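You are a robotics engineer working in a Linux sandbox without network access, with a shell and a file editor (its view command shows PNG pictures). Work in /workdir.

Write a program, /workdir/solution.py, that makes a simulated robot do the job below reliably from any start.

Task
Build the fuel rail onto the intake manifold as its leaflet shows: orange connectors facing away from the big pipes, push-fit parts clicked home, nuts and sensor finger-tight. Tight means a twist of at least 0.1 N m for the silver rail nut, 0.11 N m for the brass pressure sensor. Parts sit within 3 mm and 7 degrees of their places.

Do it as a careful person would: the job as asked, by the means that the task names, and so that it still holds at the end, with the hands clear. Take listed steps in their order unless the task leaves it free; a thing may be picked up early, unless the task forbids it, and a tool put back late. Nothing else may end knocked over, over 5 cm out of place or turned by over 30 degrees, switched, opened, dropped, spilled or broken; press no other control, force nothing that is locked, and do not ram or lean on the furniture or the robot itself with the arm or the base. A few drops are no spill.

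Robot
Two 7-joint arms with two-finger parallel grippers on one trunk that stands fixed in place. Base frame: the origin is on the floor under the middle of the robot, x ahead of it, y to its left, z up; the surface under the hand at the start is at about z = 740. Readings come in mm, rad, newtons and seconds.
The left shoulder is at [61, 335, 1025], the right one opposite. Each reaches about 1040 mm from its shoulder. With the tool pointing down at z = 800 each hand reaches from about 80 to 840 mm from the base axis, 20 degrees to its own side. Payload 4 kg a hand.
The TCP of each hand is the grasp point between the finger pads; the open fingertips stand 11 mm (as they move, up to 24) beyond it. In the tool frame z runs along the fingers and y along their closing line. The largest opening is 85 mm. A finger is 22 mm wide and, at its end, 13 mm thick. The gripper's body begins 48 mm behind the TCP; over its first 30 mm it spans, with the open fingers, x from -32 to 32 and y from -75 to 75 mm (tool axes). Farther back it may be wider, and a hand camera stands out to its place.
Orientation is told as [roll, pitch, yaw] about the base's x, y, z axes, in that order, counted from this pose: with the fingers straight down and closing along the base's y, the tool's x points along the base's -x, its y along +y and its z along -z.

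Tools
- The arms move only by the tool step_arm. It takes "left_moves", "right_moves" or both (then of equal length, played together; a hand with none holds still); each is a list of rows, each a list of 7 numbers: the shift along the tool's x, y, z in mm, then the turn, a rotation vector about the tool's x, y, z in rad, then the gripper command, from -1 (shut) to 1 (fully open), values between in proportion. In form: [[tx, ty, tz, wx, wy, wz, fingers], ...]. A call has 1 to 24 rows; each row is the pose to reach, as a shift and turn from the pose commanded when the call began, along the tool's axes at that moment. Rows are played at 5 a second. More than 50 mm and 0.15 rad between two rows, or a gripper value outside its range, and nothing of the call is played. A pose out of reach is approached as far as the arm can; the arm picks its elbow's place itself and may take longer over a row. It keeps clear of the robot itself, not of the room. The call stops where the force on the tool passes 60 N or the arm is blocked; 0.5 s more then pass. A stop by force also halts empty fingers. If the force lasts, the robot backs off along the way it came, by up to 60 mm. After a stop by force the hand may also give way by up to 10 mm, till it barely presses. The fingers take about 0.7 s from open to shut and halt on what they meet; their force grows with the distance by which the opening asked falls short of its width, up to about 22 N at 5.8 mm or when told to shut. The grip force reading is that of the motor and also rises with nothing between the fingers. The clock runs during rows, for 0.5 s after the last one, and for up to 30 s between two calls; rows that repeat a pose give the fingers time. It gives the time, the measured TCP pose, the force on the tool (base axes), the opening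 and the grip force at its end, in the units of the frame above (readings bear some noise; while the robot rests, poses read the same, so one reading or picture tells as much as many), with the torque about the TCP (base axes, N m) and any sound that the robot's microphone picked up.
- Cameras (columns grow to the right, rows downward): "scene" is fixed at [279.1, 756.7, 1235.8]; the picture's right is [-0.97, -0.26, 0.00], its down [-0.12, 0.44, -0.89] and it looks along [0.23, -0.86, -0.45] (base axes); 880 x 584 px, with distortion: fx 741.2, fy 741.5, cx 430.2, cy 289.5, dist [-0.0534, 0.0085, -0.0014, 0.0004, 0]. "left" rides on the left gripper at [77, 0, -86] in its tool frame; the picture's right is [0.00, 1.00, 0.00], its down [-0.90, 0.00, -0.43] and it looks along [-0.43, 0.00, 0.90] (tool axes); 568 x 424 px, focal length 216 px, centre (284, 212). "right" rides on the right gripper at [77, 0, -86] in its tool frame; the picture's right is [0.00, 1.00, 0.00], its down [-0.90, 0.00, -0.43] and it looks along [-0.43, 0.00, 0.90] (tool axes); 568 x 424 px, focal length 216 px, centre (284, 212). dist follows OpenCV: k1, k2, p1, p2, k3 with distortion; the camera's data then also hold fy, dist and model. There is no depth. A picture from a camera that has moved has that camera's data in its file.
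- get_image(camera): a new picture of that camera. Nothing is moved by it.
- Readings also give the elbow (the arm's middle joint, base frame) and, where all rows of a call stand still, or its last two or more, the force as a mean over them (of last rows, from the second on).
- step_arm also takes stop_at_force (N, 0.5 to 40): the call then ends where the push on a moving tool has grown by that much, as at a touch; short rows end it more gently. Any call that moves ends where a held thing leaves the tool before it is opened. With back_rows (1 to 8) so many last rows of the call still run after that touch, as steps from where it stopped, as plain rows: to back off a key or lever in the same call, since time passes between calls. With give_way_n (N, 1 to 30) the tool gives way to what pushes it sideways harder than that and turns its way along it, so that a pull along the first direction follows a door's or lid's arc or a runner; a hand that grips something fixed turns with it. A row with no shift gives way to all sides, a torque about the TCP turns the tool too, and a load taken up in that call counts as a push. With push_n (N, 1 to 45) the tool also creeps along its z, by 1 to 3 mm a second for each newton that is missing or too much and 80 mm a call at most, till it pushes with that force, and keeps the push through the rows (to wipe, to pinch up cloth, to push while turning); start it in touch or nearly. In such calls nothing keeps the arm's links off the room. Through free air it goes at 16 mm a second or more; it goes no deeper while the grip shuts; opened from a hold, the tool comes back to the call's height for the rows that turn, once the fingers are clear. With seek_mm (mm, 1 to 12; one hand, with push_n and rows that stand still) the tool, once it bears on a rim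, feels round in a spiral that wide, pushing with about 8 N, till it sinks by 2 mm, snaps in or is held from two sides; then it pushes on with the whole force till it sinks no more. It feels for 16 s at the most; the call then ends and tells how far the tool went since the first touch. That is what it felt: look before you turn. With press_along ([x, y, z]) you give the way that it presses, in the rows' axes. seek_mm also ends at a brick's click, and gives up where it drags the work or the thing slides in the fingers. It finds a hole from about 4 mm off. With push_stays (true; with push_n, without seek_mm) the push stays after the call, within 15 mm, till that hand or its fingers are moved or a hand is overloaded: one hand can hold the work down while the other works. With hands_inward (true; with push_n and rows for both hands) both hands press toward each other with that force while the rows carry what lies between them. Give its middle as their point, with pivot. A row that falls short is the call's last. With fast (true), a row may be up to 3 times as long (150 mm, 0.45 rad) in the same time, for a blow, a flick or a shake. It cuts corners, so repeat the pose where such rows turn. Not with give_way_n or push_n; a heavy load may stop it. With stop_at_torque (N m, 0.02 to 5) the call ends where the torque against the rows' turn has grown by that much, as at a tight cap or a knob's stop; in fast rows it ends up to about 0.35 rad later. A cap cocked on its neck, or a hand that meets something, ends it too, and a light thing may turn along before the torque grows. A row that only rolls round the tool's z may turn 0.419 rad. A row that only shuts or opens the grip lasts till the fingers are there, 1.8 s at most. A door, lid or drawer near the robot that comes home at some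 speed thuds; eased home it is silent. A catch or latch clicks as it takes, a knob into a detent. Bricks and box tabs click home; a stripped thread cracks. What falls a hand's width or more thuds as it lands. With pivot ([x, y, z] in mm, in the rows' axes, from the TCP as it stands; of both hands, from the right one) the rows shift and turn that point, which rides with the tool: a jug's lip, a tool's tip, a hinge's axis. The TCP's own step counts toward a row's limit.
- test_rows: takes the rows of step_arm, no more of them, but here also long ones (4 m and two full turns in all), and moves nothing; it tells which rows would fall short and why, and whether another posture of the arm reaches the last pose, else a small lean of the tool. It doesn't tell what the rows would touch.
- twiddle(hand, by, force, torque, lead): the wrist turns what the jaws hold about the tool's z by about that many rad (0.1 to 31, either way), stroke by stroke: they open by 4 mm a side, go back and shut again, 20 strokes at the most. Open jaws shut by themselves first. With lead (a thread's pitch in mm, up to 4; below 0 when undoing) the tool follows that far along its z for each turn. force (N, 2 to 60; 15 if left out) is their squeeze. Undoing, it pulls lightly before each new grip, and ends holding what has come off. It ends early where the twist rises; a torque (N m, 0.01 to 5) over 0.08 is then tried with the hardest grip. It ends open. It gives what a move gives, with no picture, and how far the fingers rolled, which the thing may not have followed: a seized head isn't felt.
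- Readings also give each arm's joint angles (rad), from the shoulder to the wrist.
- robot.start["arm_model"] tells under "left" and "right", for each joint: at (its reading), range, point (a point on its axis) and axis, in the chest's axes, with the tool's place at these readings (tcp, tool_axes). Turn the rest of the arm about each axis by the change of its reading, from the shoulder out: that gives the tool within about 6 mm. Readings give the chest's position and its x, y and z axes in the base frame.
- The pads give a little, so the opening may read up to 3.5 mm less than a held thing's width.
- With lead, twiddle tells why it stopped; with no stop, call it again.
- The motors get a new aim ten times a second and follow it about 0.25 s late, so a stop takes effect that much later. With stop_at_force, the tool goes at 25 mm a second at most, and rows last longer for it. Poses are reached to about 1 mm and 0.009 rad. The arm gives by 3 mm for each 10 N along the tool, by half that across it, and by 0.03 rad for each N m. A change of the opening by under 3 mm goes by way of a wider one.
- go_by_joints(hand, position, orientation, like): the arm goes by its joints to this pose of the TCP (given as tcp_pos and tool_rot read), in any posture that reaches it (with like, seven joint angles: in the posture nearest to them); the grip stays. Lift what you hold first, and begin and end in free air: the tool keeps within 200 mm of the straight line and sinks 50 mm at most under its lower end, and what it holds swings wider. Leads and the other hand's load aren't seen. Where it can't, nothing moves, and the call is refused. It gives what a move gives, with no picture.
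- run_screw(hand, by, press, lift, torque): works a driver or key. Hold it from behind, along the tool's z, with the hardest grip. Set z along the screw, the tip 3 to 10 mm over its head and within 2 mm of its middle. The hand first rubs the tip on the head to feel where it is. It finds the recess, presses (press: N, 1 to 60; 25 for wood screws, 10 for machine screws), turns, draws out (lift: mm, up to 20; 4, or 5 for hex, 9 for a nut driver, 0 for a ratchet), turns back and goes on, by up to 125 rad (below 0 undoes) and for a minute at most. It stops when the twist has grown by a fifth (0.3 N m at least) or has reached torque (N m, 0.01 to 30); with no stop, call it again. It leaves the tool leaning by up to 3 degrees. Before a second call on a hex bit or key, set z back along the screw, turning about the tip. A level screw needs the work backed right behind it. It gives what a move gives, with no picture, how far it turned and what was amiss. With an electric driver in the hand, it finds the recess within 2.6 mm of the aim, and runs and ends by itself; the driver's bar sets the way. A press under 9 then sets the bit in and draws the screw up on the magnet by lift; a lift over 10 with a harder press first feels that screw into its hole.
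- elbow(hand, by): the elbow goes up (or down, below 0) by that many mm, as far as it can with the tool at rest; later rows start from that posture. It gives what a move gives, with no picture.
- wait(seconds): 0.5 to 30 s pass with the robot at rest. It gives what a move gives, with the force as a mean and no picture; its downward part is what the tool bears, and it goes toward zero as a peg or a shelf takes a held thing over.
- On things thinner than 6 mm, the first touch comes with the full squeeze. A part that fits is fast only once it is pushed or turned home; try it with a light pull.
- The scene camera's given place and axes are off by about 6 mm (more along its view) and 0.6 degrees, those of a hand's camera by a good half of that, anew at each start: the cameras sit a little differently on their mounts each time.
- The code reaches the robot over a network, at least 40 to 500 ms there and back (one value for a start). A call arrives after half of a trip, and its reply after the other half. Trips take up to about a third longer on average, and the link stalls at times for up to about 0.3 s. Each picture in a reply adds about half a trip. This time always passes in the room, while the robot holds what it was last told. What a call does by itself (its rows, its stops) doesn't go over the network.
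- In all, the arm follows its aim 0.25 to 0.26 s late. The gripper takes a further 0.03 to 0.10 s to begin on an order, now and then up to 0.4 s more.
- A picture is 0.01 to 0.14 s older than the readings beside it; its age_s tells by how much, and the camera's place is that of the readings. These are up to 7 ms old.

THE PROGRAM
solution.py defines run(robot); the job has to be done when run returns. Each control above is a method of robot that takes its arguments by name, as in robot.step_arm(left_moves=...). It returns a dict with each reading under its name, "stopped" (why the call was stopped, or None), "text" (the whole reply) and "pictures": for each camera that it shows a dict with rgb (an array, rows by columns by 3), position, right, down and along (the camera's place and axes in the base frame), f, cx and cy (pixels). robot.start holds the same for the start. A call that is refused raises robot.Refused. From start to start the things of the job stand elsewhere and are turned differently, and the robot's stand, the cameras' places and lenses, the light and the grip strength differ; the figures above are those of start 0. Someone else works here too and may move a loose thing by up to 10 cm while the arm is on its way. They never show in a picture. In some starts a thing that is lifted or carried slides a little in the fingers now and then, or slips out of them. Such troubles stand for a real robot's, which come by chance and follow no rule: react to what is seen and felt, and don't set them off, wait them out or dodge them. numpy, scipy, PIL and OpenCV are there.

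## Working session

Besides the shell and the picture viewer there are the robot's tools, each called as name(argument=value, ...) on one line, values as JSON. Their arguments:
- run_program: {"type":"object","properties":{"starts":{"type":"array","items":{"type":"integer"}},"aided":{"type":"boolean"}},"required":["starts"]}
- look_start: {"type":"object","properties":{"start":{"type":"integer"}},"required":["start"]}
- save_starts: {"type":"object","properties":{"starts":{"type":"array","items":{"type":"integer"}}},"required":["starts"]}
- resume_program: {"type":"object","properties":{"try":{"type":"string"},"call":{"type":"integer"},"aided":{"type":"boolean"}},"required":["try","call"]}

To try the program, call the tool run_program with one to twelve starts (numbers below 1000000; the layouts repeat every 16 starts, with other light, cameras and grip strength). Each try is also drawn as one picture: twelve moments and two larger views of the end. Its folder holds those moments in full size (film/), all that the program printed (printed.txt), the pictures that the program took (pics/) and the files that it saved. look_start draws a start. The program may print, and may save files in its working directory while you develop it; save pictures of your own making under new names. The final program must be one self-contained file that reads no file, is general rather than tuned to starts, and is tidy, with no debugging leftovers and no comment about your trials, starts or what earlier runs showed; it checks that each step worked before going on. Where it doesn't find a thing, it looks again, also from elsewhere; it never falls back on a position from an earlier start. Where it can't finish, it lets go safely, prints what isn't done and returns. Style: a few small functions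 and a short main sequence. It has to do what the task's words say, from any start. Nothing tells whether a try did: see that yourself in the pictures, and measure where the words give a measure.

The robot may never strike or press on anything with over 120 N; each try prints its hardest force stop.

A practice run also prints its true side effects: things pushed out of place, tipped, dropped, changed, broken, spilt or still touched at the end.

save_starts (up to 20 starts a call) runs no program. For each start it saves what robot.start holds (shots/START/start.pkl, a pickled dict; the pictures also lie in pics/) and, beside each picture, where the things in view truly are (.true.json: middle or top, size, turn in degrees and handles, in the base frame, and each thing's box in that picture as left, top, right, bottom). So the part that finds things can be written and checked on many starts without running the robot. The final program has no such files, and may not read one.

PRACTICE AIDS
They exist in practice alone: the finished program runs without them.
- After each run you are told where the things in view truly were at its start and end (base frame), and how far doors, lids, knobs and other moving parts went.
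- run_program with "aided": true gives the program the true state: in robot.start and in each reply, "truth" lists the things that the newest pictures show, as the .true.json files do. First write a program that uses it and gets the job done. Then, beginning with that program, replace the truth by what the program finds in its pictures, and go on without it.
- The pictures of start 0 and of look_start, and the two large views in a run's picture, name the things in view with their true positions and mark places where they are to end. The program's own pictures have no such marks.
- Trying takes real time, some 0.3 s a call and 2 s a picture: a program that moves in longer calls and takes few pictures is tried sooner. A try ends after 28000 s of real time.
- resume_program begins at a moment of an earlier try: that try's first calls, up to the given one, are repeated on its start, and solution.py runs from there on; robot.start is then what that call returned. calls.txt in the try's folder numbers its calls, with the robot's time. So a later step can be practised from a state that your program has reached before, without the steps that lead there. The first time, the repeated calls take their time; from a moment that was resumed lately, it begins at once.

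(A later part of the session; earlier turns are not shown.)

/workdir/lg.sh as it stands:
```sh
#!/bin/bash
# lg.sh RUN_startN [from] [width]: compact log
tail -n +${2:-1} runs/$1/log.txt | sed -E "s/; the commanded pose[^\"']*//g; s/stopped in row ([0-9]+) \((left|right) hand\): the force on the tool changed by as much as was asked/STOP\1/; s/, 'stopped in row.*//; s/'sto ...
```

```bash
cd /workdir; for s in 29 36 18 22 16 17 30; do echo == $s; ./lg.sh 021_start$s 1 170 | grep -E "heard|^TAKE|TROUBLE" | sed -E "s/\{\"STOP[0-9]+'s line,as far along as the tool got\",?/ STOP /" | awk '/TAKE injector/{f=1} f' | cut -c1-130; done 2>/dev/null | head -260
```

```text
== 29
TAKE injector left 17 lean 28.816 60.0 T 0.2 [435.3 15.0 755.8] tilt 0.0 yaw -89.9
TAKE injector left 17 lean 0.855 0.236 T 0 [502.6 160.1 753.9] tilt 0.2 yaw -90.6
 #223 l 384.7 [503.1 159.7 824.6] h-0.01 w 16.8  STOP 'heard': 'snap'}
TAKE injector left 17 lean 29.124 60.0 T 0 [435.0 178.0 755.8] tilt 0.0 yaw 60.1
TAKE injector left 17 lean 0.392 0.215 T 0 [501.9 64.1 753.8] tilt 0.2 yaw -90.6
 #262 l 464.4 [501.3 64.1 823.2] h3.13 w 17.0  STOP 'heard': 'snap'}
TAKE injector left 17 lean 28.503 60.0 T 0.2 [435.0 178.0 755.8] tilt 0.0 yaw 60.1
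TAKE injector left 17 lean 0.628 0.24 T 0 [501.1 -31.5 753.7] tilt 0.2 yaw -90.5
 #301 l 549.7 [502.2 -32.0 822.8] h3.13 w 16.7  STOP 'heard': 'snap'}
TAKE injector left 17 lean 0.501 3.083 T 0 [363.4 39.9 747.3] tilt 90.0 yaw -90.0
TAKE injector left 17 lean 28.976 60.0 T 0 [435.0 178.0 755.8] tilt 0.0 yaw 60.1
TAKE injector right 17 lean 13.377 14.748 T 0 [503.8 256.4 754.1] tilt 0.3 yaw -90.6
 #360 r 670.4 [499.5 256.0 822.0] h3.14 l-0.21,0.00 w 16.8 F [-2.0,-2.4,-0.7]  STOP 'heard': 'snap'}
TAKE rail left 20 lean 0.039 0.084 T 0 [502.9 112.2 838.4] tilt 0.3 yaw -90.5
 #391 l 720.1 [502.7 113.6 855.0] h-1.58 l0.02,0.01 w 19.1 F [-0.8,-0.6,-2.0]  STOP 'heard': 'pop'}
TROUBLE the rail is not home
TAKE rail left 20 lean 0.114 0.065 T 0 [503.0 111.9 838.9] tilt 0.2 yaw -90.5
 #441 l 806.0 [502.3 115.0 854.0] h-1.58 w 19.2 Mz -0.08 {'heard': 'pop'}
 #442 l 808.0 [502.3 116.7 885.2] h-1.58 w 19.2 F [0.4,-0.4,-2.6] {'heard': 'pop,pop'}
 #448 l 818.7 [503.4 113.6 853.8] h-1.58 l0.03,0.00 w 19.2 F [-2.3,-0.4,9.0] Mz 0.03 {'heard': 'snap,snap'}
TAKE nut left 15 lean 0.018 0.209 T 0 [537.2 207.6 848.8] tilt 0.2 yaw 59.5
TAKE nut left 15 lean 0.013 0.188 T 0 [535.8 15.6 849.1] tilt 0.2 yaw -120.6
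TAKE damper left 34 lean 14.935 15.166 T 0 [502.9 151.6 850.4] tilt 0.2 yaw 179.5
 #523 l 1289.7 [503.8 147.6 891.3] h-1.43 l0.05,-0.26 w 32.9 F [-0.3,-1.4,-2.9] Mz 0.05  STOP 'heard': 'snap'}
TAKE sensor right 25 lean 10.27 10.268 T 0 [350.3 -24.2 754.2] tilt 100.3 yaw -90.0
TAKE sensor right 25 lean 39.168 60.139 T 0 [502.4 76.8 850.1] tilt 0.2 yaw 89.5
TAKE cap right 16 lean 0.008 0.162 T 0.2 [501.6 -39.9 852.2] tilt 0.2 yaw 29.5
 #594 r 1610.6 [501.6 -41.0 897.3] h0.60 w 0.0 F [-0.1,-1.9,3.7] Mz 0.03  STOP 'heard': 'snap'}
TAKE cap right 16 lean 8.111 8.108 T 0.4 [350.3 -26.9 745.6] tilt 85.9 yaw 90.0
TAKE cap right 16 lean 28.581 60.077 T 0 [504.2 264.2 852.5] tilt 0.1 yaw 59.4
 #649 r 1766.2 [506.0 264.5 898.3] h1.04 l-0.09,-0.13 w 0.1 F [-0.8,-1.1,3.0]  STOP 'heard': 'snap'}
== 36
TAKE injector right 17 lean 31.52 37.225 T 0.4 [485.2 14.6 756.0] tilt 0.0 yaw 89.9
TAKE injector right 17 lean 0.792 0.173 T 0 [564.2 -58.8 753.4] tilt 0.2 yaw -91.4
 #220 r 442.4 [563.8 -59.0 822.0] h-0.03 l0.02,-0.00 w 16.6 F [-1.4,0.9,5.7] {'heard': 'snap'}
TAKE injector left 17 lean 14.56 15.033 T 0 [407.2 0.1 747.5] tilt 90.0 yaw 90.0
TAKE injector left 17 lean 44.443 45.0 T 0.2 [485.8 277.6 756.0] tilt 0.0 yaw 89.9
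TAKE injector left 17 lean 1.129 0.288 T 0 [567.1 37.2 752.7] tilt 0.3 yaw -91.7
 #313 l 606.7 [567.6 37.1 821.7] h3.12 l0.02,-0.00 w 16.8  STOP 'heard': 'snap'}
TROUBLE the injector is not home
TAKE injector left 17 lean 0.637 0.017 T 0.2 [569.3 132.9 753.3] tilt 0.0 yaw -91.4
 #365 l 727.5 [567.6 37.7 853.1] h0.09 l0.02,-0.01 w 16.9 {'heard': 'pop'}
 #373 l 741.9 [569.4 133.2 823.6] h-0.03 w 16.9 Mz -0.06  STOP 'heard': 'snap'}
TAKE injector right 17 lean 29.652 60.0 T 0 [485.8 277.6 756.0] tilt 0.0 yaw 59.9
TAKE injector left 17 lean 0.904 0.138 T 0 [565.7 37.3 753.2] tilt 0.1 yaw -91.5
 #415 l 841.1 [565.6 37.3 823.7] h3.11 l0.02,-0.00 w 16.5  STOP 'heard': 'snap'}
TAKE injector left 17 lean 29.074 60.0 T 0 [485.3 74.5 756.0] tilt 0.0 yaw 29.9
TAKE injector right 17 lean 29.346 29.93 T 0 [571.4 229.3 753.0] tilt 0.2 yaw -91.5
 #456 r 936.9 [562.8 229.3 820.3] h-0.03 l-0.53,0.01 w 16.9  STOP 'heard': 'snap'}
TAKE rail left 20 lean 11.067 10.637 T 0.2 [568.7 84.9 837.9] tilt 0.1 yaw -91.5
 #479 l 998.2 [571.2 86.3 856.9] h1.55 l0.18,-0.04 w 18.8 F [0.1,1.0,-2.3]  STOP 'heard': 'pop,pop'}
 #480 l 1000.2 [570.9 86.1 856.9] h1.55 l0.19,-0.04 w 18.8 Mz -0.03  STOP 'heard': 'pop,snap'}
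TAKE nut left 15 lean 0.0 0.107 T 0 [604.2 180.5 848.1] tilt 0.1 yaw 163.4
TROUBLE no nut is in sight
TAKE nut left 15 lean 1.861 1.72 T 0.2 [599.8 -11.9 848.3] tilt 0.1 yaw 103.5
TAKE damper left 34 lean 59.976 39.814 T 0.2 [400.4 69.5 752.3] tilt 80.2 yaw 180.0
TAKE damper left 34 lean 20.152 60.082 T 0 [568.9 125.2 849.9] tilt 0.2 yaw 43.5
 #606 l 1673.6 [559.0 114.4 879.3] h-2.38 l-0.76,-0.72 w 32.6 Mz 0.04  STOP 'heard': 'snap'}
TAKE sensor left 25 lean 0.092 0.127 T 0 [567.3 50.3 849.8] tilt 0.1 yaw 163.4
TAKE cap left 16 lean 0.02 0.226 T 0 [572.3 236.6 853.4] tilt 0.2 yaw -151.5
 #651 l 1903.6 [572.5 236.9 888.8] h-0.20 w 15.7 F [0.8,-2.3,-0.6]  STOP 'heard': 'snap'}
TAKE cap left 16 lean 1.063 4.056 T 0.2 [400.2 -7.0 745.7] tilt 85.9 yaw 90.0
TAKE cap left 16 lean 36.039 44.787 T 0 [563.8 -67.1 852.2] tilt 0.2 yaw -76.6
 #713 l 2058.8 [560.0 -49.5 879.5] h1.80 l-0.20,0.85 w 15.1 Mz -0.04  STOP 'heard': 'snap'}
== 18
TAKE injector right 76 lean 21.001 30.0 T 0.2 [286.8 20.0 748.4] tilt 90.0 yaw 90.0
TAKE injector right 17 lean 29.304 60.0 T 0 [384.9 177.6 756.9] tilt 0.0 yaw 90.0
TAKE injector right 17 lean 0.623 0.07 T 0 [461.0 46.5 752.9] tilt 0.1 yaw -90.4
 #236 r 530.1 [460.7 47.1 822.7] h3.13 w 17.0  STOP 'heard': 'snap'}
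TAKE injector left 17 lean 44.605 45.0 T 0 [384.9 177.6 756.9] tilt 0.0 yaw 90.0
TAKE injector left 17 lean 0.386 0.023 T 0 [460.6 -48.9 753.2] tilt 0.0 yaw -90.4
 #288 l 647.8 [459.0 -49.1 854.2] h3.14 w 0.0  STOP 'heard': 'snap'}
TAKE injector left 17 lean 29.094 60.0 T 0 [384.9 177.6 756.9] tilt 0.0 yaw 60.0
TROUBLE the left hand did not get through: stopped in row 1 (left hand): the held thing left the tool
TAKE injector left 17 lean 28.592 60.0 T 0.4 [384.9 177.6 756.9] tilt 0.0 yaw 60.0
TAKE injector left 17 lean 0.63 0.081 T 0 [461.4 143.0 753.5] tilt 0.1 yaw -90.4
 #371 l 840.9 [462.3 142.9 823.8] h3.13 l0.02,-0.00 w 17.1  STOP 'heard': 'snap'}
TAKE injector right 17 lean 45.187 45.0 T 0 [385.0 -85.4 756.9] tilt 0.0 yaw -60.0
TAKE injector right 17 lean 0.449 0.115 T 0 [459.2 -145.2 753.5] tilt 0.1 yaw -90.4
 #410 r 930.6 [459.7 -145.0 824.2] h-0.01 w 16.8  STOP 'heard': 'snap'}
TAKE rail right 20 lean 30.0 29.761 T 0 [460.4 -1.0 838.6] tilt 0.2 yaw -90.5
 #434 r 989.2 [467.9 0.7 853.0] h-1.58 l0.52,-0.01 w 19.0 F [-1.2,-2.9,-3.1]  STOP 'heard': 'pop'}
 #435 r 990.5 [468.6 1.9 852.9] h-1.57 l0.52,-0.00 w 28.2 Mz -0.03 {'heard': 'pop'}
 #439 r 1003.2 [460.7 -1.1 873.4] h-1.57 w 0.1  STOP 'heard': 'snap'}
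TAKE nut left 15 lean 0.018 0.146 T 0 [495.1 94.9 848.5] tilt 0.1 yaw 119.6
TAKE nut left 15 lean 0.005 0.091 T 0 [493.2 -97.0 848.6] tilt 0.1 yaw 44.5
TAKE damper right 34 lean 0.024 0.084 T 0 [460.7 39.6 849.6] tilt 0.1 yaw -0.5
 #515 r 1519.5 [461.0 40.1 891.9] h0.80 w 32.3  STOP 'heard': 'snap'}
TAKE sensor right 25 lean 0.03 0.158 T 0 [460.4 -35.7 849.7] tilt 0.2 yaw -75.4
TAKE cap right 16 lean 0.024 0.174 T 0 [459.5 -152.3 852.8] tilt 0.2 yaw -135.4
 #561 r 1757.1 [458.8 -151.6 889.6] h0.65 w 14.9  STOP 'heard': 'snap'}
TAKE cap left 16 lean 5.806 5.729 T 0.2 [461.5 151.8 852.0] tilt 0.2 yaw 179.6
TROUBLE the fingers met something beside the cap
TROUBLE there is no way to move the cap
TAKE cap left 16 lean 5.001 5.024 T 0.2 [461.3 151.5 852.6] tilt 0.1 yaw -0.4
TROUBLE the fingers met something beside the cap
TROUBLE there is no way to move the cap
TAKE cap left 16 lean 4.185 4.204 T 0.2 [461.3 151.4 852.5] tilt 0.1 yaw -120.4
TROUBLE the fingers met something beside the cap
TROUBLE there is no way to move the cap
== 22
TAKE injector left 10 lean 0.833 1.382 T 0.2 [336.7 -130.5 747.9] tilt 90.0 yaw 90.0
TAKE injector right 17 lean 44.061 45.0 T 0 [434.7 227.2 756.4] tilt 0.0 yaw 60.0
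TAKE injector left 17 lean 0.218 0.1 T 0 [548.9 5.9 753.9] tilt 0.1 yaw 83.2
 #230 l 506.2 [548.8 5.8 823.8] h-0.12 w 16.8  STOP 'heard': 'snap'}
TAKE injector left 17 lean 29.303 60.0 T 0 [434.7 177.2 756.4] tilt 0.0 yaw 60.0
TAKE injector left 17 lean 0.495 0.06 T 0 [571.5 196.7 753.8] tilt 0.1 yaw 83.2
 #267 l 588.1 [571.4 196.6 824.5] h-0.12 w 16.8  STOP 'heard': 'snap'}
TAKE injector left 76 lean 3.091 0.0 T 0 [336.7 -130.5 747.9] tilt 90.0 yaw 90.0
TAKE injector right 17 lean 44.357 45.0 T 0 [434.7 227.2 756.4] tilt 0.0 yaw 60.0
TAKE injector left 17 lean 0.187 0.023 T 0 [560.6 101.0 753.7] tilt 0.0 yaw 83.1
 #326 l 725.6 [560.6 101.0 823.5] h-0.12 w 16.7  STOP 'heard': 'snap'}
TAKE injector right 76 lean 2.681 0.0 T 0 [336.7 -130.5 747.9] tilt 90.0 yaw 90.0
TAKE injector right 17 lean 44.396 45.0 T 0 [434.7 227.2 756.4] tilt 0.0 yaw 60.0
TAKE injector left 17 lean 0.14 0.121 T 0 [537.7 -89.4 753.9] tilt 0.1 yaw 83.2
 #386 l 861.8 [536.8 -89.3 823.6] h-0.12 w 16.6  STOP 'heard': 'snap'}
TAKE rail left 20 lean 0.116 0.337 T 0 [554.2 53.9 839.0] tilt 0.2 yaw 83.2
TROUBLE the rail is not home
TAKE rail left 20 lean 0.106 0.065 T 0 [554.7 53.1 838.7] tilt 0.0 yaw 83.1
TROUBLE the rail is not home
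TAKE rail left 20 lean 0.032 0.299 T 0 [554.6 53.0 838.7] tilt 0.1 yaw 83.1
TROUBLE the rail is not home
TAKE rail left 20 lean 0.053 0.177 T 0 [554.8 53.1 838.7] tilt 0.1 yaw 83.1
TROUBLE the rail is not home
TAKE rail left 20 lean 0.023 0.269 T 0 [554.9 52.9 838.7] tilt 0.1 yaw 83.1
TROUBLE the rail is not home
TAKE rail left 20 lean 0.017 0.064 T 0 [555.0 52.8 838.6] tilt 0.1 yaw 83.1
 #688 l 1693.1 [554.7 50.2 853.7] h-1.69 l-0.02,0.02 w 19.2 F [0.6,0.9,-2.2]  STOP 'heard': 'pop'}
 #695 l 1716.2 [555.2 53.3 873.3] h-1.69 w 0.2 F [0.3,0.5,2.9]  STOP 'heard': 'pop'}
TROUBLE the rail is not home
== 16
TAKE injector right 76 lean 20.018 15.931 T 0.2 [337.3 -60.2 748.3] tilt 90.0 yaw 90.0
TAKE injector right 17 lean 29.391 60.0 T 0 [435.1 177.6 756.8] tilt 0.0 yaw 90.1
TAKE injector left 17 lean 1.398 0.254 T 0 [524.7 -47.4 752.9] tilt 0.3 yaw -89.5
 #227 l 434.1 [524.2 -47.4 823.3] h-3.13 l0.02,0.00 w 16.8 F [0.8,-0.7,-2.6]  STOP 'heard': 'snap'}
TROUBLE the injector is not home
TAKE injector right 17 lean 0.301 0.071 T 0 [524.7 -47.6 753.2] tilt 0.1 yaw -89.5
 #277 r 532.9 [525.8 -48.7 853.3] h-0.10 w 16.9 {'heard': 'pop'}
 #282 r 542.1 [525.2 -47.7 822.8] h0.01 w 16.9 F [-0.8,-1.1,2.2]  STOP 'heard': 'snap'}
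TAKE injector right 17 lean 0.575 1.54 T 0 [337.3 -60.2 748.3] tilt 90.0 yaw 90.0
TAKE injector right 17 lean 29.2 60.0 T 0 [435.1 177.6 756.8] tilt 0.0 yaw 90.1
TAKE injector left 17 lean 1.033 0.103 T 0 [522.8 144.3 753.2] tilt 0.1 yaw -89.4
 #339 l 651.8 [522.7 144.1 822.1] h-3.13 l0.02,0.00 w 16.8 F [0.4,2.1,-2.5] Mz -0.04  STOP 'heard': 'snap'}
TAKE injector right 17 lean 29.281 60.0 T 0 [435.1 177.6 756.8] tilt 0.0 yaw 90.1
TROUBLE the right hand did not get through: stopped in row 17 (right hand): the held thing left the tool
TAKE injector left 17 lean 44.395 45.0 T 0 [435.1 177.6 756.8] tilt 0.0 yaw -119.9
TAKE injector left 17 lean 1.033 0.114 T 0 [523.7 48.2 753.4] tilt 0.1 yaw -89.5
 #432 l 825.4 [524.2 48.0 822.3] h0.01 l0.02,0.00 w 16.7  STOP 'heard': 'snap'}
TAKE injector right 76 lean 2.218 0.0 T 0 [363.4 -40.2 748.3] tilt 90.0 yaw -146.3
TAKE injector right 17 lean 29.01 60.0 T 0 [435.1 177.6 756.8] tilt 0.0 yaw -89.9
TAKE injector right 17 lean 0.583 0.197 T 0 [525.6 -143.8 753.2] tilt 0.2 yaw -89.5
 #490 r 927.2 [525.5 -143.7 822.1] h0.01 w 16.7  STOP 'heard': 'snap'}
TAKE rail right 20 lean 0.152 0.291 T 0 [524.2 0.3 838.3] tilt 0.3 yaw -89.4
 #510 r 961.1 [524.4 1.8 853.6] h1.59 l0.02,-0.01 w 19.2 F [0.0,-0.4,-2.4] Mz -0.05  STOP 'heard': 'pop'}
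TROUBLE the rail is not home
TAKE rail left 20 lean 0.12 0.142 T 0 [524.5 0.3 838.3] tilt 0.2 yaw -89.5
TROUBLE the rail is not home
== 17
TAKE injector left 76 lean 3.227 4.512 T 0.8 [333.4 169.1 748.2] tilt 90.0 yaw -90.0
TAKE spacer left 18 lean 0.131 0.051 T 0 [490.0 248.2 804.3] tilt 0.1 yaw -119.9
TAKE spacer left 18 lean 15.143 14.909 T 0 [490.0 56.5 804.4] tilt 0.1 yaw -120.0
TROUBLE no grommet lies where one was seen
TROUBLE no grommet lies where one was seen
TAKE grommet left 18 lean 0.038 0.115 T 0 [456.0 104.2 760.4] tilt 0.1 yaw 30.1
TAKE grommet right 18 lean 0.052 0.094 T 0 [455.6 8.5 760.0] tilt 0.1 yaw 15.0
TAKE grommet right 18 lean 0.05 0.016 T 0 [456.1 200.2 760.2] tilt 0.0 yaw -30.0
TAKE grommet left 18 lean 43.057 15.071 T 0.4 [456.3 296.1 760.0] tilt 0.1 yaw -44.9
TAKE injector left 17 lean 13.927 14.98 T 0.2 [456.0 8.1 753.8] tilt 0.2 yaw -90.0
 #279 l 604.6 [450.2 8.3 821.9] h-0.00 l-0.26,0.00 w 16.7  STOP 'heard': 'snap'}
TROUBLE no injector lies where one was seen
TAKE injector left 12 lean 13.779 14.626 T 0.2 [333.3 389.1 748.2] tilt 90.0 yaw -90.0
TAKE injector left 17 lean 30.207 60.0 T 0.2 [385.3 177.2 756.7] tilt 0.0 yaw 60.0
TAKE injector left 17 lean 0.899 0.058 T 0 [456.0 104.1 753.5] tilt 0.1 yaw -90.0
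 #374 l 825.5 [456.4 104.4 823.6] h3.13 w 17.0 Mz -0.03  STOP 'heard': 'snap'}
TAKE injector right 17 lean 0.248 2.048 T 0 [313.3 289.1 748.2] tilt 90.0 yaw -90.0
TAKE injector right 17 lean 44.846 45.0 T 0 [385.3 227.2 756.7] tilt 0.0 yaw 90.0
TAKE injector left 17 lean 0.719 0.093 T 0 [455.7 200.5 753.6] tilt 0.1 yaw -90.1
 #433 l 965.0 [455.6 200.5 823.0] h-0.00 w 17.0  STOP 'heard': 'snap'}
TAKE injector right 17 lean 0.916 1.081 T 0 [313.4 189.1 748.2] tilt 90.0 yaw -90.0
TAKE injector right 17 lean 44.625 45.0 T 0 [385.3 124.1 756.7] tilt 0.0 yaw 90.0
 #471 r 1056.4 [385.8 106.6 794.9] h-1.60 l-0.03,-0.78 w 25.5 {'heard': 'pop'}
TAKE injector left 17 lean 1.136 0.187 T 0 [455.9 296.4 753.2] tilt 0.2 yaw -90.1
 #492 l 1111.4 [455.3 296.5 824.3] h0.00 w 16.7  STOP 'heard': 'snap'}
== 30
TAKE injector right 17 lean 3.266 3.1 T 0.2 [286.7 -110.2 748.0] tilt 90.0 yaw 90.0
TAKE injector right 17 lean 29.563 60.0 T 0 [384.8 127.4 756.5] tilt 0.0 yaw 90.0
TAKE injector right 17 lean 0.809 0.158 T 0 [452.5 8.1 753.1] tilt 0.2 yaw -92.0
 #250 r 474.4 [453.2 7.9 823.1] h3.11 w 16.7 F [1.4,2.8,-1.5]  STOP 'heard': 'snap'}
TAKE injector left 17 lean 0.159 1.562 T 0 [286.7 -110.2 748.0] tilt 90.0 yaw 90.0
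TAKE injector right 17 lean 29.594 60.0 T 0 [384.8 -135.6 756.5] tilt 0.0 yaw -60.0
TAKE injector right 17 lean 0.878 0.181 T 0 [445.4 -183.7 754.0] tilt 0.2 yaw -92.0
 #308 r 592.0 [445.6 -183.7 823.1] h-0.03 l0.02,0.00 w 17.1 Mz -0.03  STOP 'heard': 'snap'}
TAKE injector left 17 lean 29.375 60.0 T 0.2 [384.8 -135.6 756.5] tilt 0.0 yaw -90.0
TAKE injector left 17 lean 0.743 0.238 T 0 [455.2 104.0 753.4] tilt 0.2 yaw -91.9
 #347 l 669.7 [455.6 104.2 823.1] h-0.03 w 16.9  STOP 'heard': 'snap'}
TAKE injector right 17 lean 0.259 0.925 T 0 [286.7 -110.2 748.0] tilt 90.0 yaw 90.0
TAKE injector right 17 lean 29.411 60.0 T 0 [384.8 -135.6 756.5] tilt 0.0 yaw -60.0
TAKE injector right 17 lean 0.881 0.167 T 0 [449.1 -88.0 753.5] tilt 0.2 yaw -91.9
 #402 r 774.4 [449.3 -87.8 822.4] h-0.03 w 16.9  STOP 'heard': 'snap'}
TAKE rail right 20 lean 0.143 0.284 T 0 [450.7 -40.1 838.7] tilt 0.2 yaw -92.0
TROUBLE the rail is not home
TAKE rail left 20 lean 0.134 0.095 T 0 [451.0 -40.2 838.7] tilt 0.1 yaw -91.9
 #480 l 910.4 [451.0 -37.9 854.1] h-1.59 w 28.6 {'heard': 'pop'}
TROUBLE the rail is not home
TAKE rail right 20 lean 0.031 0.213 T 0 [451.2 -40.2 839.0] tilt 0.2 yaw -92.0
TROUBLE the rail is not home
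```

```bash
cd /workdir; ./lg.sh 021_start17 1 220 | awk '/#458 /{f=1} f' | head -60; ./lg.sh 021_start29 1 220 | awk '/#433 /{f=1} f' | head -40
```

```text
 #458 look r
 #459 r 1025.8 [311.8 182.5 819.2] h1.57 w 25.8 Mz -0.05 
 #460 look r
EXAMINE injector [313.4 189.1 748.2] tilt 90.0 yaw -90.0 -> [314.8 190.2 748.0] tilt 89.6 yaw -10.1 0.684
TAKE injector right 17 lean 44.625 45.0 T 0 [385.3 124.1 756.7] tilt 0.0 yaw 90.0
 #461 r 1030.3 [315.3 151.5 811.1] h1.57 l-0.00,-0.78 w 25.8 Mz -0.05 
 #462 r 1032.9 [315.8 152.2 773.5] h1.57 l-0.00,-0.78 w 25.8 Mz -0.03 
 #463 r 1034.7 [315.9 151.3 765.7] h1.57 l-0.00,-0.78 w 25.8 
 #464 r 1036.1 [315.8 151.0 765.9] h1.57 l-0.00,-0.78 w 17.0 
 #465 r 1038.3 [316.7 151.5 796.0] h1.57 l-0.00,-0.78 w 17.0 
 #466 r 1045.1 [355.2 126.6 826.5] h-0.21 w 17.0 
 #467 r 1050.2 [383.5 105.7 815.9] h-1.61 l-0.03,-0.79 w 17.0 
 #468 look r
 inhand [-0.18,0.01,-1.36] [0.28,3.57,-0.3] 0.601
 #469 r 1051.9 [383.8 106.7 809.0] h-1.61 l-0.03,-0.79 w 17.0 
 #470 r 1055.2 [384.9 106.6 794.8] h-1.61 l-0.02,-0.78 w 17.0 F [-4.0,0.0,-0.4] Mz 0.03 {"STOP10's line,as far along as the tool got"}
 peck [0,0] -1.206 [-0.07,0.21]
 #471 r 1056.4 [385.8 106.6 794.9] h-1.60 l-0.03,-0.78 w 25.5 {'heard': 'pop'}
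 #472 r 1058.8 [384.6 81.2 819.8] h-1.60 l-0.03,-0.78 w 25.5 
 #473 r 1065.6 [375.0 -448.1 1047.6] h-0.12 w 25.5 Mz 0.03 
 #474 r 1066.8 [378.0 -491.4 1059.6] h-0.00 w 25.5 
 #475 l 1072.5 [386.6 83.1 865.7] h-3.02 w 25.6 
 #476 l 1074.1 [385.7 65.3 845.3] h-3.14 w 25.6 Mz 0.03 
 #477 look l
 #478 l 1076.9 [385.3 183.9 843.1] h-3.14 w 25.6 
 #479 look l
 #480 l 1079.7 [356.8 122.0 842.1] h-3.14 w 25.6 Mz -0.04 
 #481 look l
EXAMINE injector [385.3 124.1 744.7] tilt 0.0 yaw 90.0 -> [385.4 125.5 744.6] tilt 1.1 yaw 109.9 0.535
TAKE injector left 17 lean 1.136 0.187 T 0 [455.9 296.4 753.2] tilt 0.2 yaw -90.1
 #482 l 1087.8 [384.4 125.3 859.4] h-2.79 l-0.02,-0.01 w 25.6 
 #483 l 1090.5 [383.4 125.0 821.3] h-2.79 l-0.02,-0.01 w 25.6 Mz 0.03 
 #484 l 1092.0 [384.4 125.0 814.3] h-2.79 l-0.02,-0.01 w 25.6 Mz -0.04 
 #485 l 1093.4 [384.8 125.6 815.2] h-2.80 l-0.02,-0.00 w 16.7 
 #486 l 1095.6 [384.2 124.8 844.8] h-2.80 l-0.02,-0.01 w 16.7 Mz -0.03 
 #487 l 1101.5 [447.2 281.1 895.2] h-0.25 w 16.7 Mz 0.03 
 #488 l 1103.5 [456.9 297.4 852.5] h-0.00 w 16.7 
 #489 look l
 inhand [-0.36,0.1,0.37] [0.11,0.63,-0.0] 0.613
 manifold [0.31,0.0,0.12] 1.51 0.703
 #490 l 1105.4 [456.0 296.0 849.0] h-0.00 w 16.7 
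 #491 l 1109.3 [455.3 295.8 828.5] h-0.00 w 16.7 {"STOP16's line,as far along as the tool got"}
 peck [0,0] 4.283 [0.05,-0.47]
 #492 l 1111.4 [455.3 296.5 824.3] h0.00 w 16.7 {"STOP6's line,as far along as the tool got",'heard': 'snap'}
 push 0.083
 #493 l 1112.6 [456.2 296.5 824.2] h0.00 w 25.4 
 #494 l 1114.8 [456.6 296.6 859.5] h0.00 w 25.4 
 #495 look l
 manifold [-0.0,0.15,0.05] -0.241 0.718
CHECK injector 1 [-0.1 -0.4 0.1] tilt 0.2 yaw 2.1 0.628 snap
 #433 l 796.1 [443.5 112.6 898.0] h-1.58 w 85.2 
 #434 look l
 #435 l 797.4 [504.7 80.7 897.2] h-1.58 w 85.2 
 #436 look l
EXAMINE rail [502.8 112.3 838.9] tilt 0.3 yaw -90.6 -> [502.7 112.6 840.1] tilt 0.2 yaw -90.6 0.586
TAKE rail left 20 lean 0.114 0.065 T 0 [503.0 111.9 838.9] tilt 0.2 yaw -90.5
 #437 l 800.1 [504.4 81.0 897.4] h-1.58 w 28.3 
 #438 l 801.1 [504.4 116.4 899.2] h-1.58 w 28.3 Mz -0.04 
 #439 l 803.5 [502.1 115.0 862.3] h-1.58 w 28.3 Mz 0.03 
 #440 l 805.0 [501.4 115.5 853.7] h-1.58 w 28.3 
 #441 l 806.0 [502.3 115.0 854.0] h-1.58 w 19.2 Mz -0.08 {'heard': 'pop'}
 #442 l 808.0 [502.3 116.7 885.2] h-1.58 w 19.2 F [0.4,-0.4,-2.6] {'heard': 'pop,pop'}
 #443 l 810.0 [502.6 115.2 882.4] h-1.58 w 19.2 F [0.2,-0.4,-4.1] Mz -0.03 
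 #444 look l
 inhand [0.27,-0.29,0.27] [1.51,-0.03,-0.03] 0.505
 manifold [-0.1,-0.45,0.05] -0.744 0.706
 #445 l 811.5 [502.1 115.9 876.6] h-1.58 l0.03,-0.00 w 19.2 F [-0.2,0.1,-3.4] 
 #446 l 814.4 [502.2 115.1 862.4] h-1.58 l0.03,-0.00 w 19.2 F [1.5,0.1,-3.8] Mz 0.11 {"STOP12's line,as far along as the tool got"}
 peck [0,0] 9.217 [-0.6,0.52]
 #447 l 817.2 [502.3 114.1 853.5] h-1.58 l0.02,0.00 w 19.2 F [0.0,-0.2,-2.2] Mz 0.12 {"STOP11's line,as far along as the tool got"}
 push 0.317
 #448 l 818.7 [503.4 113.6 853.8] h-1.58 l0.03,0.00 w 19.2 F [-2.3,-0.4,9.0] Mz 0.03 {'heard': 'snap,snap'}
 push 0.617
 #449 l 820.5 [503.4 113.6 854.1] h-1.58 l0.03,0.00 w 27.6 
 #450 l 822.5 [503.9 113.3 882.4] h-1.58 l0.03,0.00 w 27.6 Mz 0.04 
 #451 look l
 manifold [0.08,-0.24,-0.03] 1.228 0.67
CHECK rail 1 [0.7 0.2 0.5] tilt 0.3 yaw -0.0 0.656 snap,snap
 #452 l 826.9 [485.3 -113.8 819.5] h-1.61 w 27.6 
 #453 look l
 #454 l 828.4 [367.9 -109.1 821.1] h-1.61 w 27.6 
 #455 look l
 #456 l 829.7 [425.3 -139.4 818.2] h-1.61 w 27.6 Mz -0.03 
 #457 look l
EXAMINE nut [425.8 -113.6 739.2] tilt 0.0 yaw 26.4 -> [425.3 -114.4 740.4] tilt 0.0 yaw 26.4 0.613
TAKE nut left 15 lean 0.018 0.209 T 0 [537.2 207.6 848.8] tilt 0.2 yaw 59.5
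 #458 l 831.5 [425.1 -139.4 818.5] h-1.61 w 23.8 Mz 0.05 
 #459 l 834.4 [425.5 -114.9 811.6] h-0.79 w 23.8 Mz 0.05 
 #460 l 836.6 [426.2 -115.9 774.1] h-0.79 w 23.8 
 #461 l 838.0 [426.5 -115.8 767.9] h-0.79 w 23.8 
```

```bash
cd /workdir; python3 dev/v.py 021_start17 1.5 2 468 477 479 481; cat dev/h2.py; cat dev/v.py
```

```text
exec(open('/workdir/dev/lib.py').read())
from PIL import Image
BOX=[box('',eval(sys.argv[1]),eval(sys.argv[2]))]
def over(img,cam,pose,w,sc,off=(0,0)):
    R=np.array([cam['right'],cam['down'],cam['along']]); eye=np.array(cam['position'])
    K=np.array([[cam['f'],0,cam['cx']],[0,cam['fy'],cam['cy']],[0,0,1]])
    P=lambda p:cv2.projectPoints((np.reshape(p,(-1,3))-eye)@R.T,np.zeros(3),np.zeros(3),K,np.array(cam['dist'],float))[0][:,0]+off
    im=cv2.resize((255*(np.array(img)[...,2::-1]/255)**.5).astype(np.uint8),None,fx=sc,fy=sc,interpolation=cv2.INTER_CUBIC)
    for col,m in(((255,0,255),hand_model(w)[:2]+[rod('',40,-130,-95)]),((0,255,255),BOX)):
        for pc in placed(m,pose):
            for u in P(outline(pc,eye)[:,:3])*sc: cv2.circle(im,tuple(u.round().astype(int)),1,col,-1)
    c=P(apply(pose,(0,0,-70)))[0]*sc; r=int(sc*cam['f']*125/norm(pose[:3,3]-eye))
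    return cv2.resize(cv2.getRectSubPix(im,(2*r,2*r),tuple(map(float,c))),(600,600))
def film(f):
    im=Image.open(f).convert('RGB'); w=round(400*880/584); return im.crop(((640-w)//2,0,(640+w)//2,400)).resize((880,584),Image.BICUBIC)
cam=json.load(open('runs/020_start2/pics/000_scene.json'))
ims=[over(film('runs/020_start2/film/09_401s.png'),cam,tool((380,-490,1060),0),85,2,eval(sys.argv[3]))]
C=[]
for s in range(16):
    st=pickle.load(open(f'shots/{s}/start.pkl','rb')); cam=json.load(open(f'shots/{s}/pics/000_scene.json'))
    for side in('left','right'):
        p=np.array(st[side+'_tcp_pos']); d=np.array(cam['position'])-p; l=(p+(0,0,100)-cam['position'])@np.array([cam['right'],cam['down'],cam['along']]).T
        if abs(l[1]/l[2])<.36 and abs(l[0]/l[2])<.5: C.append((norm(d)-3*d[0],s,side,p,cam))
for _,s,side,p,cam in sorted(C,key=lambda c:c[0])[:5]:
    print(s,side,p,cam['position']); ims.append(over(Image.open(f'shots/{s}/pics/000_scene.png').convert('RGB'),cam,tool(p,pi),85,3))
sheet(ims,3)
exec(open('/workdir/dev/lib.py').read())
# v.py run scale cols n[@half] ... : crops round the fingertips (or @x,y,z,half)
d=glob.glob('/workdir/runs/'+sys.argv[1]+'*')[0]; sc=float(sys.argv[2]); ims=[]
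for a in sys.argv[4:]:
    n,_,c=a.partition('@'); v=load(d+'/v%04d.pkl'%int(n)); c=list(map(float,c.split(','))) if c else None
    ims.append(draw(v,[],sc,None if not c else (apply(v.tool,(0,0,35)) if len(c)==1 else c[:3],c[-1])))
sheet(ims,int(sys.argv[3]))
```

View /workdir/pics/s.png

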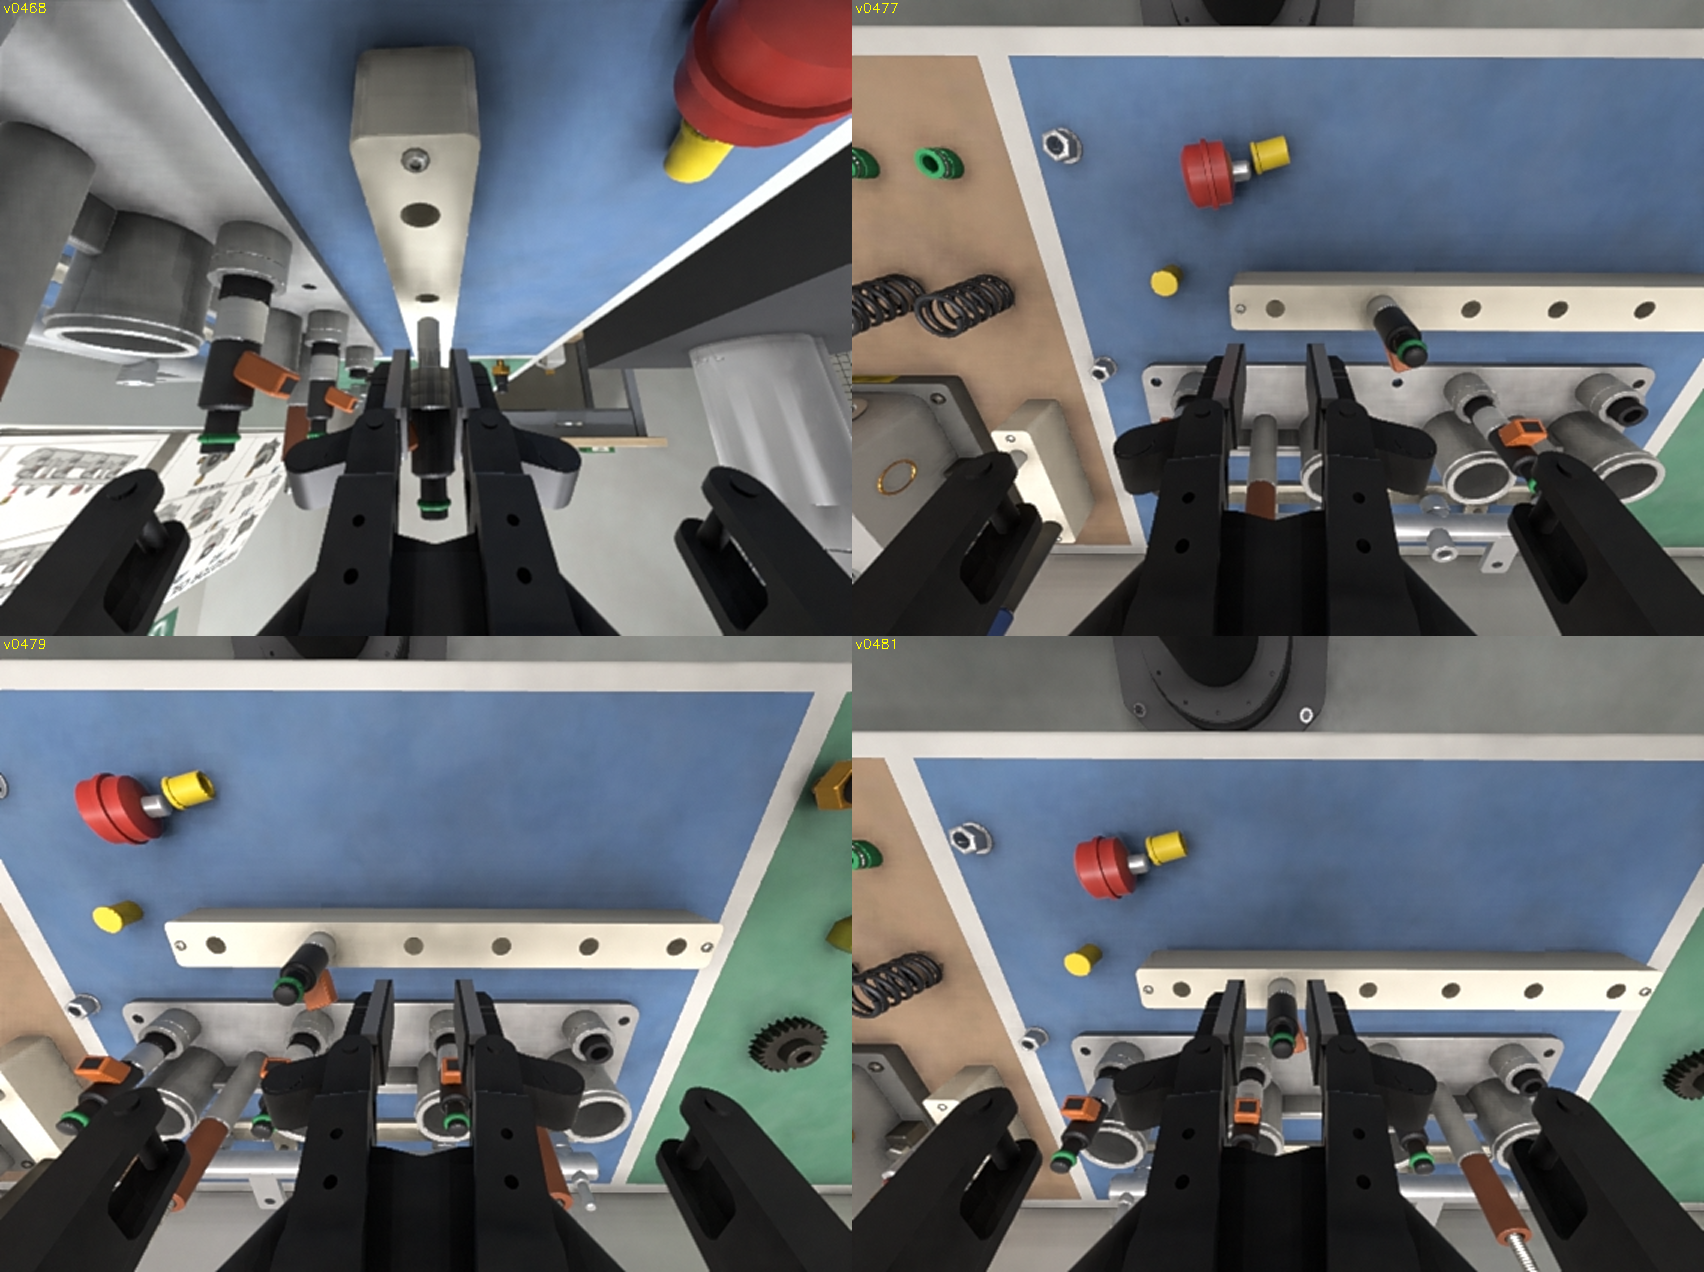

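```bash
cd /workdir; ./lg.sh 021_start30 1 200 | awk '/#470 /{f=1} f' | head -24; echo; ./lg.sh 021_start22 1 200 | awk '/#678 /{f=1} f' | head -32; echo; ./lg.sh 021_start16 1 200 | awk '/#504 /{f=1} f' | head -24; for s in 16 18 22 29 30 36; do echo $s; ./lg.sh 021_start$s 1 200 | awk '/^TAKE/{r=($2=="rail")} r' | grep -E "peck|inhand" | tr '\n' ';'; echo; ./lg.sh 021_start$s | grep "CHECK injector"; done
```

```text
 #470 l 893.8 [451.2 -37.7 861.5] h-1.60 w 28.6 Mz 0.05 
 #471 l 895.4 [451.1 -38.0 853.9] h-1.60 w 28.6 
 #472 l 896.6 [451.1 -38.0 853.9] h-1.60 w 19.3 
 #473 l 898.7 [450.8 -36.7 883.2] h-1.60 w 19.3 F [-0.3,1.2,-3.5] 
 #474 l 900.8 [451.5 -38.2 882.0] h-1.60 w 19.3 F [0.0,-0.2,-2.9] 
 #475 look l
 inhand [0.78,-0.21,-0.41] [-0.71,-0.07,0.14] 0.501
 manifold [-0.0,0.14,0.08] 1.491 0.751
 #476 l 902.3 [450.6 -38.4 875.0] h-1.61 w 19.3 F [-0.2,-0.1,-3.2] 
 #477 l 906.1 [450.9 -38.2 854.0] h-1.60 w 19.3 Mz -0.04 
 peck [0,0] 1.331 [0.1,-0.16]
 #478 l 907.6 [450.9 -38.0 854.0] h-1.60 w 19.3 F [-0.3,-0.2,-2.5] {"STOP4's line,as far along as the tool got"}
 push 1.331
 #479 l 909.3 [451.0 -37.9 853.9] h-1.60 w 19.3 Mz -0.03 {"STOP5's line,as far along as the tool got"}
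 push 1.231
 #480 l 910.4 [451.0 -37.9 854.1] h-1.59 w 28.6 {'heard': 'pop'}
 #481 l 912.6 [450.3 -38.0 889.3] h-1.59 w 28.6 Mz 0.04 
 #482 l 914.3 [450.4 -38.0 889.3] h-1.59 w 0.0 
 #483 l 915.3 [450.6 -40.0 902.8] h-1.59 w 0.0 
 #484 l 920.4 [451.4 -40.0 873.3] h-1.59 w 0.0 {"STOP22's line,as far along as the tool got"}
 press 0.729 pop
 #485 l 923.0 [451.6 -40.4 873.5] h-1.59 w 0.0 F [-0.9,1.9,2.2] Mz -0.05 {"STOP10's line,as far along as the tool got"}
 press 0.929 pop
 #486 l 925.8 [451.7 -40.6 873.1] h-1.60 w 0.0 F [-7.1,7.6,35.3] Mz -0.03 

 #678 l 1664.9 [549.8 23.0 898.2] h-1.69 w 28.4 Mz -0.03 
 #679 l 1666.9 [554.9 51.2 898.1] h-1.69 w 28.4 
 #680 l 1670.1 [554.1 51.2 862.1] h-1.69 w 28.4 Mz -0.04 
 #681 l 1672.7 [553.7 50.8 854.3] h-1.69 w 28.4 
 #682 l 1674.9 [554.0 50.7 853.8] h-1.69 w 19.2 
 #683 l 1677.9 [553.9 50.8 883.3] h-1.69 w 19.2 F [-0.4,-0.6,-4.0] 
 #684 l 1681.4 [554.2 50.4 881.5] h-1.69 w 19.2 F [-0.5,0.5,-3.9] 
 #685 look l
 inhand [-0.28,0.06,-0.2] [-1.18,-0.62,-0.23] 0.563
 manifold [0.42,0.21,0.04] -0.27 0.715
 #686 l 1685.5 [554.2 50.3 875.6] h-1.69 l-0.02,0.02 w 19.2 F [-0.3,0.6,-4.2] 
 #687 l 1690.5 [553.8 50.5 854.0] h-1.69 l-0.02,0.01 w 19.2 F [-0.4,0.4,-3.2] {"STOP17's line,as far along as the tool got"}
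 peck [0,0] 1.666 [-0.4,-0.07]
 #688 l 1693.1 [554.7 50.2 853.7] h-1.69 l-0.02,0.02 w 19.2 F [0.6,0.9,-2.2] {"STOP5's line,as far along as the tool got",'heard': 'pop'}
 push 1.366
 #689 l 1696.3 [554.2 50.3 853.7] h-1.69 l-0.02,0.01 w 19.2 F [0.1,-1.0,-2.1] {"STOP5's line,as far along as the tool got"}
 push 1.366
 #690 l 1698.3 [554.3 50.4 853.9] h-1.69 l-0.02,0.01 w 27.7 
 #691 l 1701.5 [553.3 51.3 888.7] h-1.69 l-0.02,0.01 w 27.7 
 #692 l 1704.3 [553.2 51.4 888.1] h-1.70 l-0.02,0.01 w 0.2 
 #693 l 1706.3 [555.1 53.6 901.7] h-1.70 w 0.2 
 #694 l 1712.3 [555.2 52.8 873.3] h-1.69 w 0.2 {"STOP22's line,as far along as the tool got"}
 press 0.878 pop
 #695 l 1716.2 [555.2 53.3 873.3] h-1.69 w 0.2 F [0.3,0.5,2.9] {"STOP11's line,as far along as the tool got",'heard': 'pop'}
 press 0.878 poppop
 #696 l 1720.1 [555.4 52.9 872.9] h-1.69 w 0.2 F [-4.7,4.9,32.2] Mz 0.03 
 press 0.478 poppop
 #697 l 1721.9 [553.2 53.1 881.4] h-1.70 w 0.2 
 #698 look l
 manifold [-0.04,-0.0,0.08] 2.706 0.758
CHECK rail 1 [-0.9 -0.1 0.5] tilt 0.3 yaw -0.2 0.719 poppop
TROUBLE the rail is not home

 #504 r 948.3 [625.7 4.4 787.1] h1.57 w 19.2 
 #505 r 950.3 [625.2 4.1 817.9] h1.57 w 19.2 F [0.3,0.3,-4.7] 
 #506 r 953.8 [524.6 2.0 881.7] h1.58 w 19.2 F [-1.4,-0.4,-4.3] 
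 #507 look r
 inhand [-0.13,0.53,-0.08] [-1.08,-0.42,0.11] 0.495
 manifold [0.68,0.44,0.06] 2.968 0.755
 #508 r 955.3 [525.5 1.4 875.9] h1.58 l0.03,-0.01 w 19.2 F [-0.8,-0.6,-3.7] Mz -0.05 
 #509 r 959.3 [525.1 2.3 854.3] h1.58 l0.02,-0.00 w 19.2 F [0.4,0.1,-2.8] {"STOP17's line,as far along as the tool got"}
 peck [0,0] 1.85 [0.59,0.93]
 #510 r 961.1 [524.4 1.8 853.6] h1.59 l0.02,-0.01 w 19.2 F [0.0,-0.4,-2.4] Mz -0.05 {"STOP6's line,as far along as the tool got",'heard': 'pop'}
 push 1.15
 #511 r 963.0 [525.3 1.4 853.8] h1.58 l0.03,-0.01 w 19.2 Mz -0.04 {"STOP5's line,as far along as the tool got"}
 push 1.35
 #512 r 963.9 [525.3 1.4 853.9] h1.58 l0.03,-0.01 w 28.3 
 #513 r 966.1 [526.3 1.7 888.4] h1.58 l0.03,-0.01 w 28.3 
 #514 r 968.0 [526.3 1.7 888.4] h1.58 l0.03,-0.01 w 0.0 Mz -0.05 
 #515 r 969.1 [525.3 -0.6 901.3] h1.58 w 0.0 
 #516 r 974.0 [524.5 -0.9 873.0] h1.58 w 0.0 {"STOP21's line,as far along as the tool got"}
 press 0.887 pop
 #517 r 976.7 [523.9 -1.4 873.4] h1.58 w 0.0 Mz 0.04 {"STOP11's line,as far along as the tool got"}
 press 1.287 pop
 #518 r 979.5 [524.9 -0.5 873.0] h1.59 w 0.0 F [-7.2,-9.8,34.4] 
 press 0.887 pop
 #519 r 980.2 [524.8 -0.5 881.9] h1.58 w 0.0 Mz 0.06 
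16
 inhand [-0.13,0.53,-0.08] [-1.08,-0.42,0.11] 0.495; peck [0,0] 1.85 [0.59,0.93]; inhand [-0.14,-0.32,-0.11] [1.91,-0.31,0.04] 0.501; peck [0,0] 2.318 [0.69,-0.37];
CHECK injector 1 [-0.1 -0.0 -0.4] tilt 0.3 yaw -6.3 0.331 snap
CHECK injector 3 [-0.4 -0.5 0.5] tilt 0.3 yaw -5.9 0.568 snap
CHECK injector 1 [-0.1 -0.5 0.7] tilt 0.4 yaw 0.7 0.625 snap
CHECK injector 1 [-0.2 0.1 -0.0] tilt 0.1 yaw -0.4 0.395 snap
CHECK injector 1 [-0.1 -0.5 0.3] tilt 0.4 yaw 1.5 0.63 snap
CHECK injector 1 [0.1 -0.4 0.7] tilt 0.3 yaw -0.0 0.622 snap
18
 inhand [-0.62,-0.34,0.57] [0.6,-0.53,-0.16] 0.555; peck [0,0] 1.151 [-0.55,0.09];
CHECK injector 1 [-0.1 -0.1 0.3] tilt 0.4 yaw -0.1 0.4 snap
CHECK injector 1 [0.5 0.0 0.1] tilt 0.4 yaw 0.6 0.379 snap
CHECK injector 1 [-0.6 -0.0 -0.1] tilt 0.5 yaw -2.5 0.374 snap
CHECK injector 1 [0.3 -0.3 0.2] tilt 0.2 yaw 0.2 0.615 snap
22
 inhand [-0.08,0.22,0.02] [0.61,-0.1,0.08] 0.66; peck [0,0] 1.691 [0.03,-0.74]; inhand [-0.34,-0.13,0.7] [-0.55,-0.57,-0.01] 0.676; peck [0,0] 0.852 [0.23,-0.14]; inhand [-0.29,0.13,-0.03] [-0.15,-0.44,0.05] 0.601; peck [0,0] 1.591 [0.01,0.29]; inhand [-0.26,-0.01,-0.32] [-0.14,-0.24,-0.12] 0.575; peck [0,0] 1.674 [0.36,0.02]; inhand [-0.47,-0.01,0.07] [-0.01,-0.22,-0.02] 0.664; peck [0,0] 1.203 [0.49,-0.09]; inhand [-0.28,0.06,-0.2] [-1.18,-0.62,-0.23] 0.563; peck [0,0] 1.666 [-0.4,-0.07];
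CHECK injector 1 [0.4 -0.1 0.8] tilt 0.5 yaw 0.3 0.468 snap
CHECK injector 1 [0.1 -0.3 0.5] tilt 0.5 yaw -1.6 0.385 snap
CHECK injector 1 [-0.4 0.1 0.4] tilt 0.5 yaw -0.5 0.463 snap
CHECK injector 1 [-0.2 -0.0 0.4] tilt 0.0 yaw -2.3 0.392 snap
29
 inhand [-0.34,-0.19,0.03] [0.81,-0.58,0.04] 0.601; peck [0,0] 21.89 [1.7,-1.03]; peck [0,0] 18.19 [-0.57,0.59]; peck [0.56,0.7] 1.69 [0.53,1.12]; inhand [0.27,-0.29,0.27] [1.51,-0.03,-0.03] 0.505; peck [0,0] 9.217 [-0.6,0.52];
CHECK injector 1 [0.3 -0.7 1.1] tilt 0.7 yaw 0.8 0.559 snap
CHECK injector 1 [0.4 -0.5 -0.2] tilt 0.7 yaw 1.3 0.323 snap
CHECK injector 1 [0.1 0.2 -0.6] tilt 0.1 yaw 0.1 0.339 snap
CHECK injector 1 [0.0 0.5 0.2] tilt 0.7 yaw -0.6 0.438 snap
30
 inhand [-0.06,0.52,-0.27] [-0.37,-0.68,0.19] 0.565; peck [0,0] 1.284 [0.32,0.91]; inhand [0.78,-0.21,-0.41] [-0.71,-0.07,0.14] 0.501; peck [0,0] 1.331 [0.1,-0.16]; inhand [0.29,0.33,-0.06] [-0.43,-0.72,0.0] 0.583; peck [0,0] 0.926 [0.49,-0.38];
CHECK injector 1 [-0.4 0.2 -0.3] tilt 0.4 yaw -5.0 0.36 snap
CHECK injector 1 [-0.1 -0.7 1.2] tilt 0.6 yaw -0.4 0.553 snap
CHECK injector 1 [0.2 -0.2 0.1] tilt 0.5 yaw 2.3 0.561 snap
CHECK injector 1 [-0.1 -0.4 0.3] tilt 0.3 yaw 1.3 0.556 snap
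36
 inhand [0.57,-0.68,-0.43] [-0.3,-0.77,0.6] 0.516; peck [0,0] 7.107 [-0.31,0.66];
CHECK injector 1 [0.2 -0.6 0.3] tilt 0.4 yaw -0.8 0.624 snap
CHECK injector 1 [0.3 0.4 -0.1] tilt 0.6 yaw 7.9 0.417 snap
CHECK injector 3 [0.5 -0.6 0.4] tilt 0.6 yaw 8.3 0.521 snap
CHECK injector 1 [0.0 -0.5 0.3] tilt 0.3 yaw 1.4 0.572 snap
CHECK injector 1 [-0.0 -0.3 -0.8] tilt 0.6 yaw 1.0 0.358 snap
CHECK injector 1 [-0.1 0.1 1.0] tilt 0.2 yaw -0.8 0.457 snap
```

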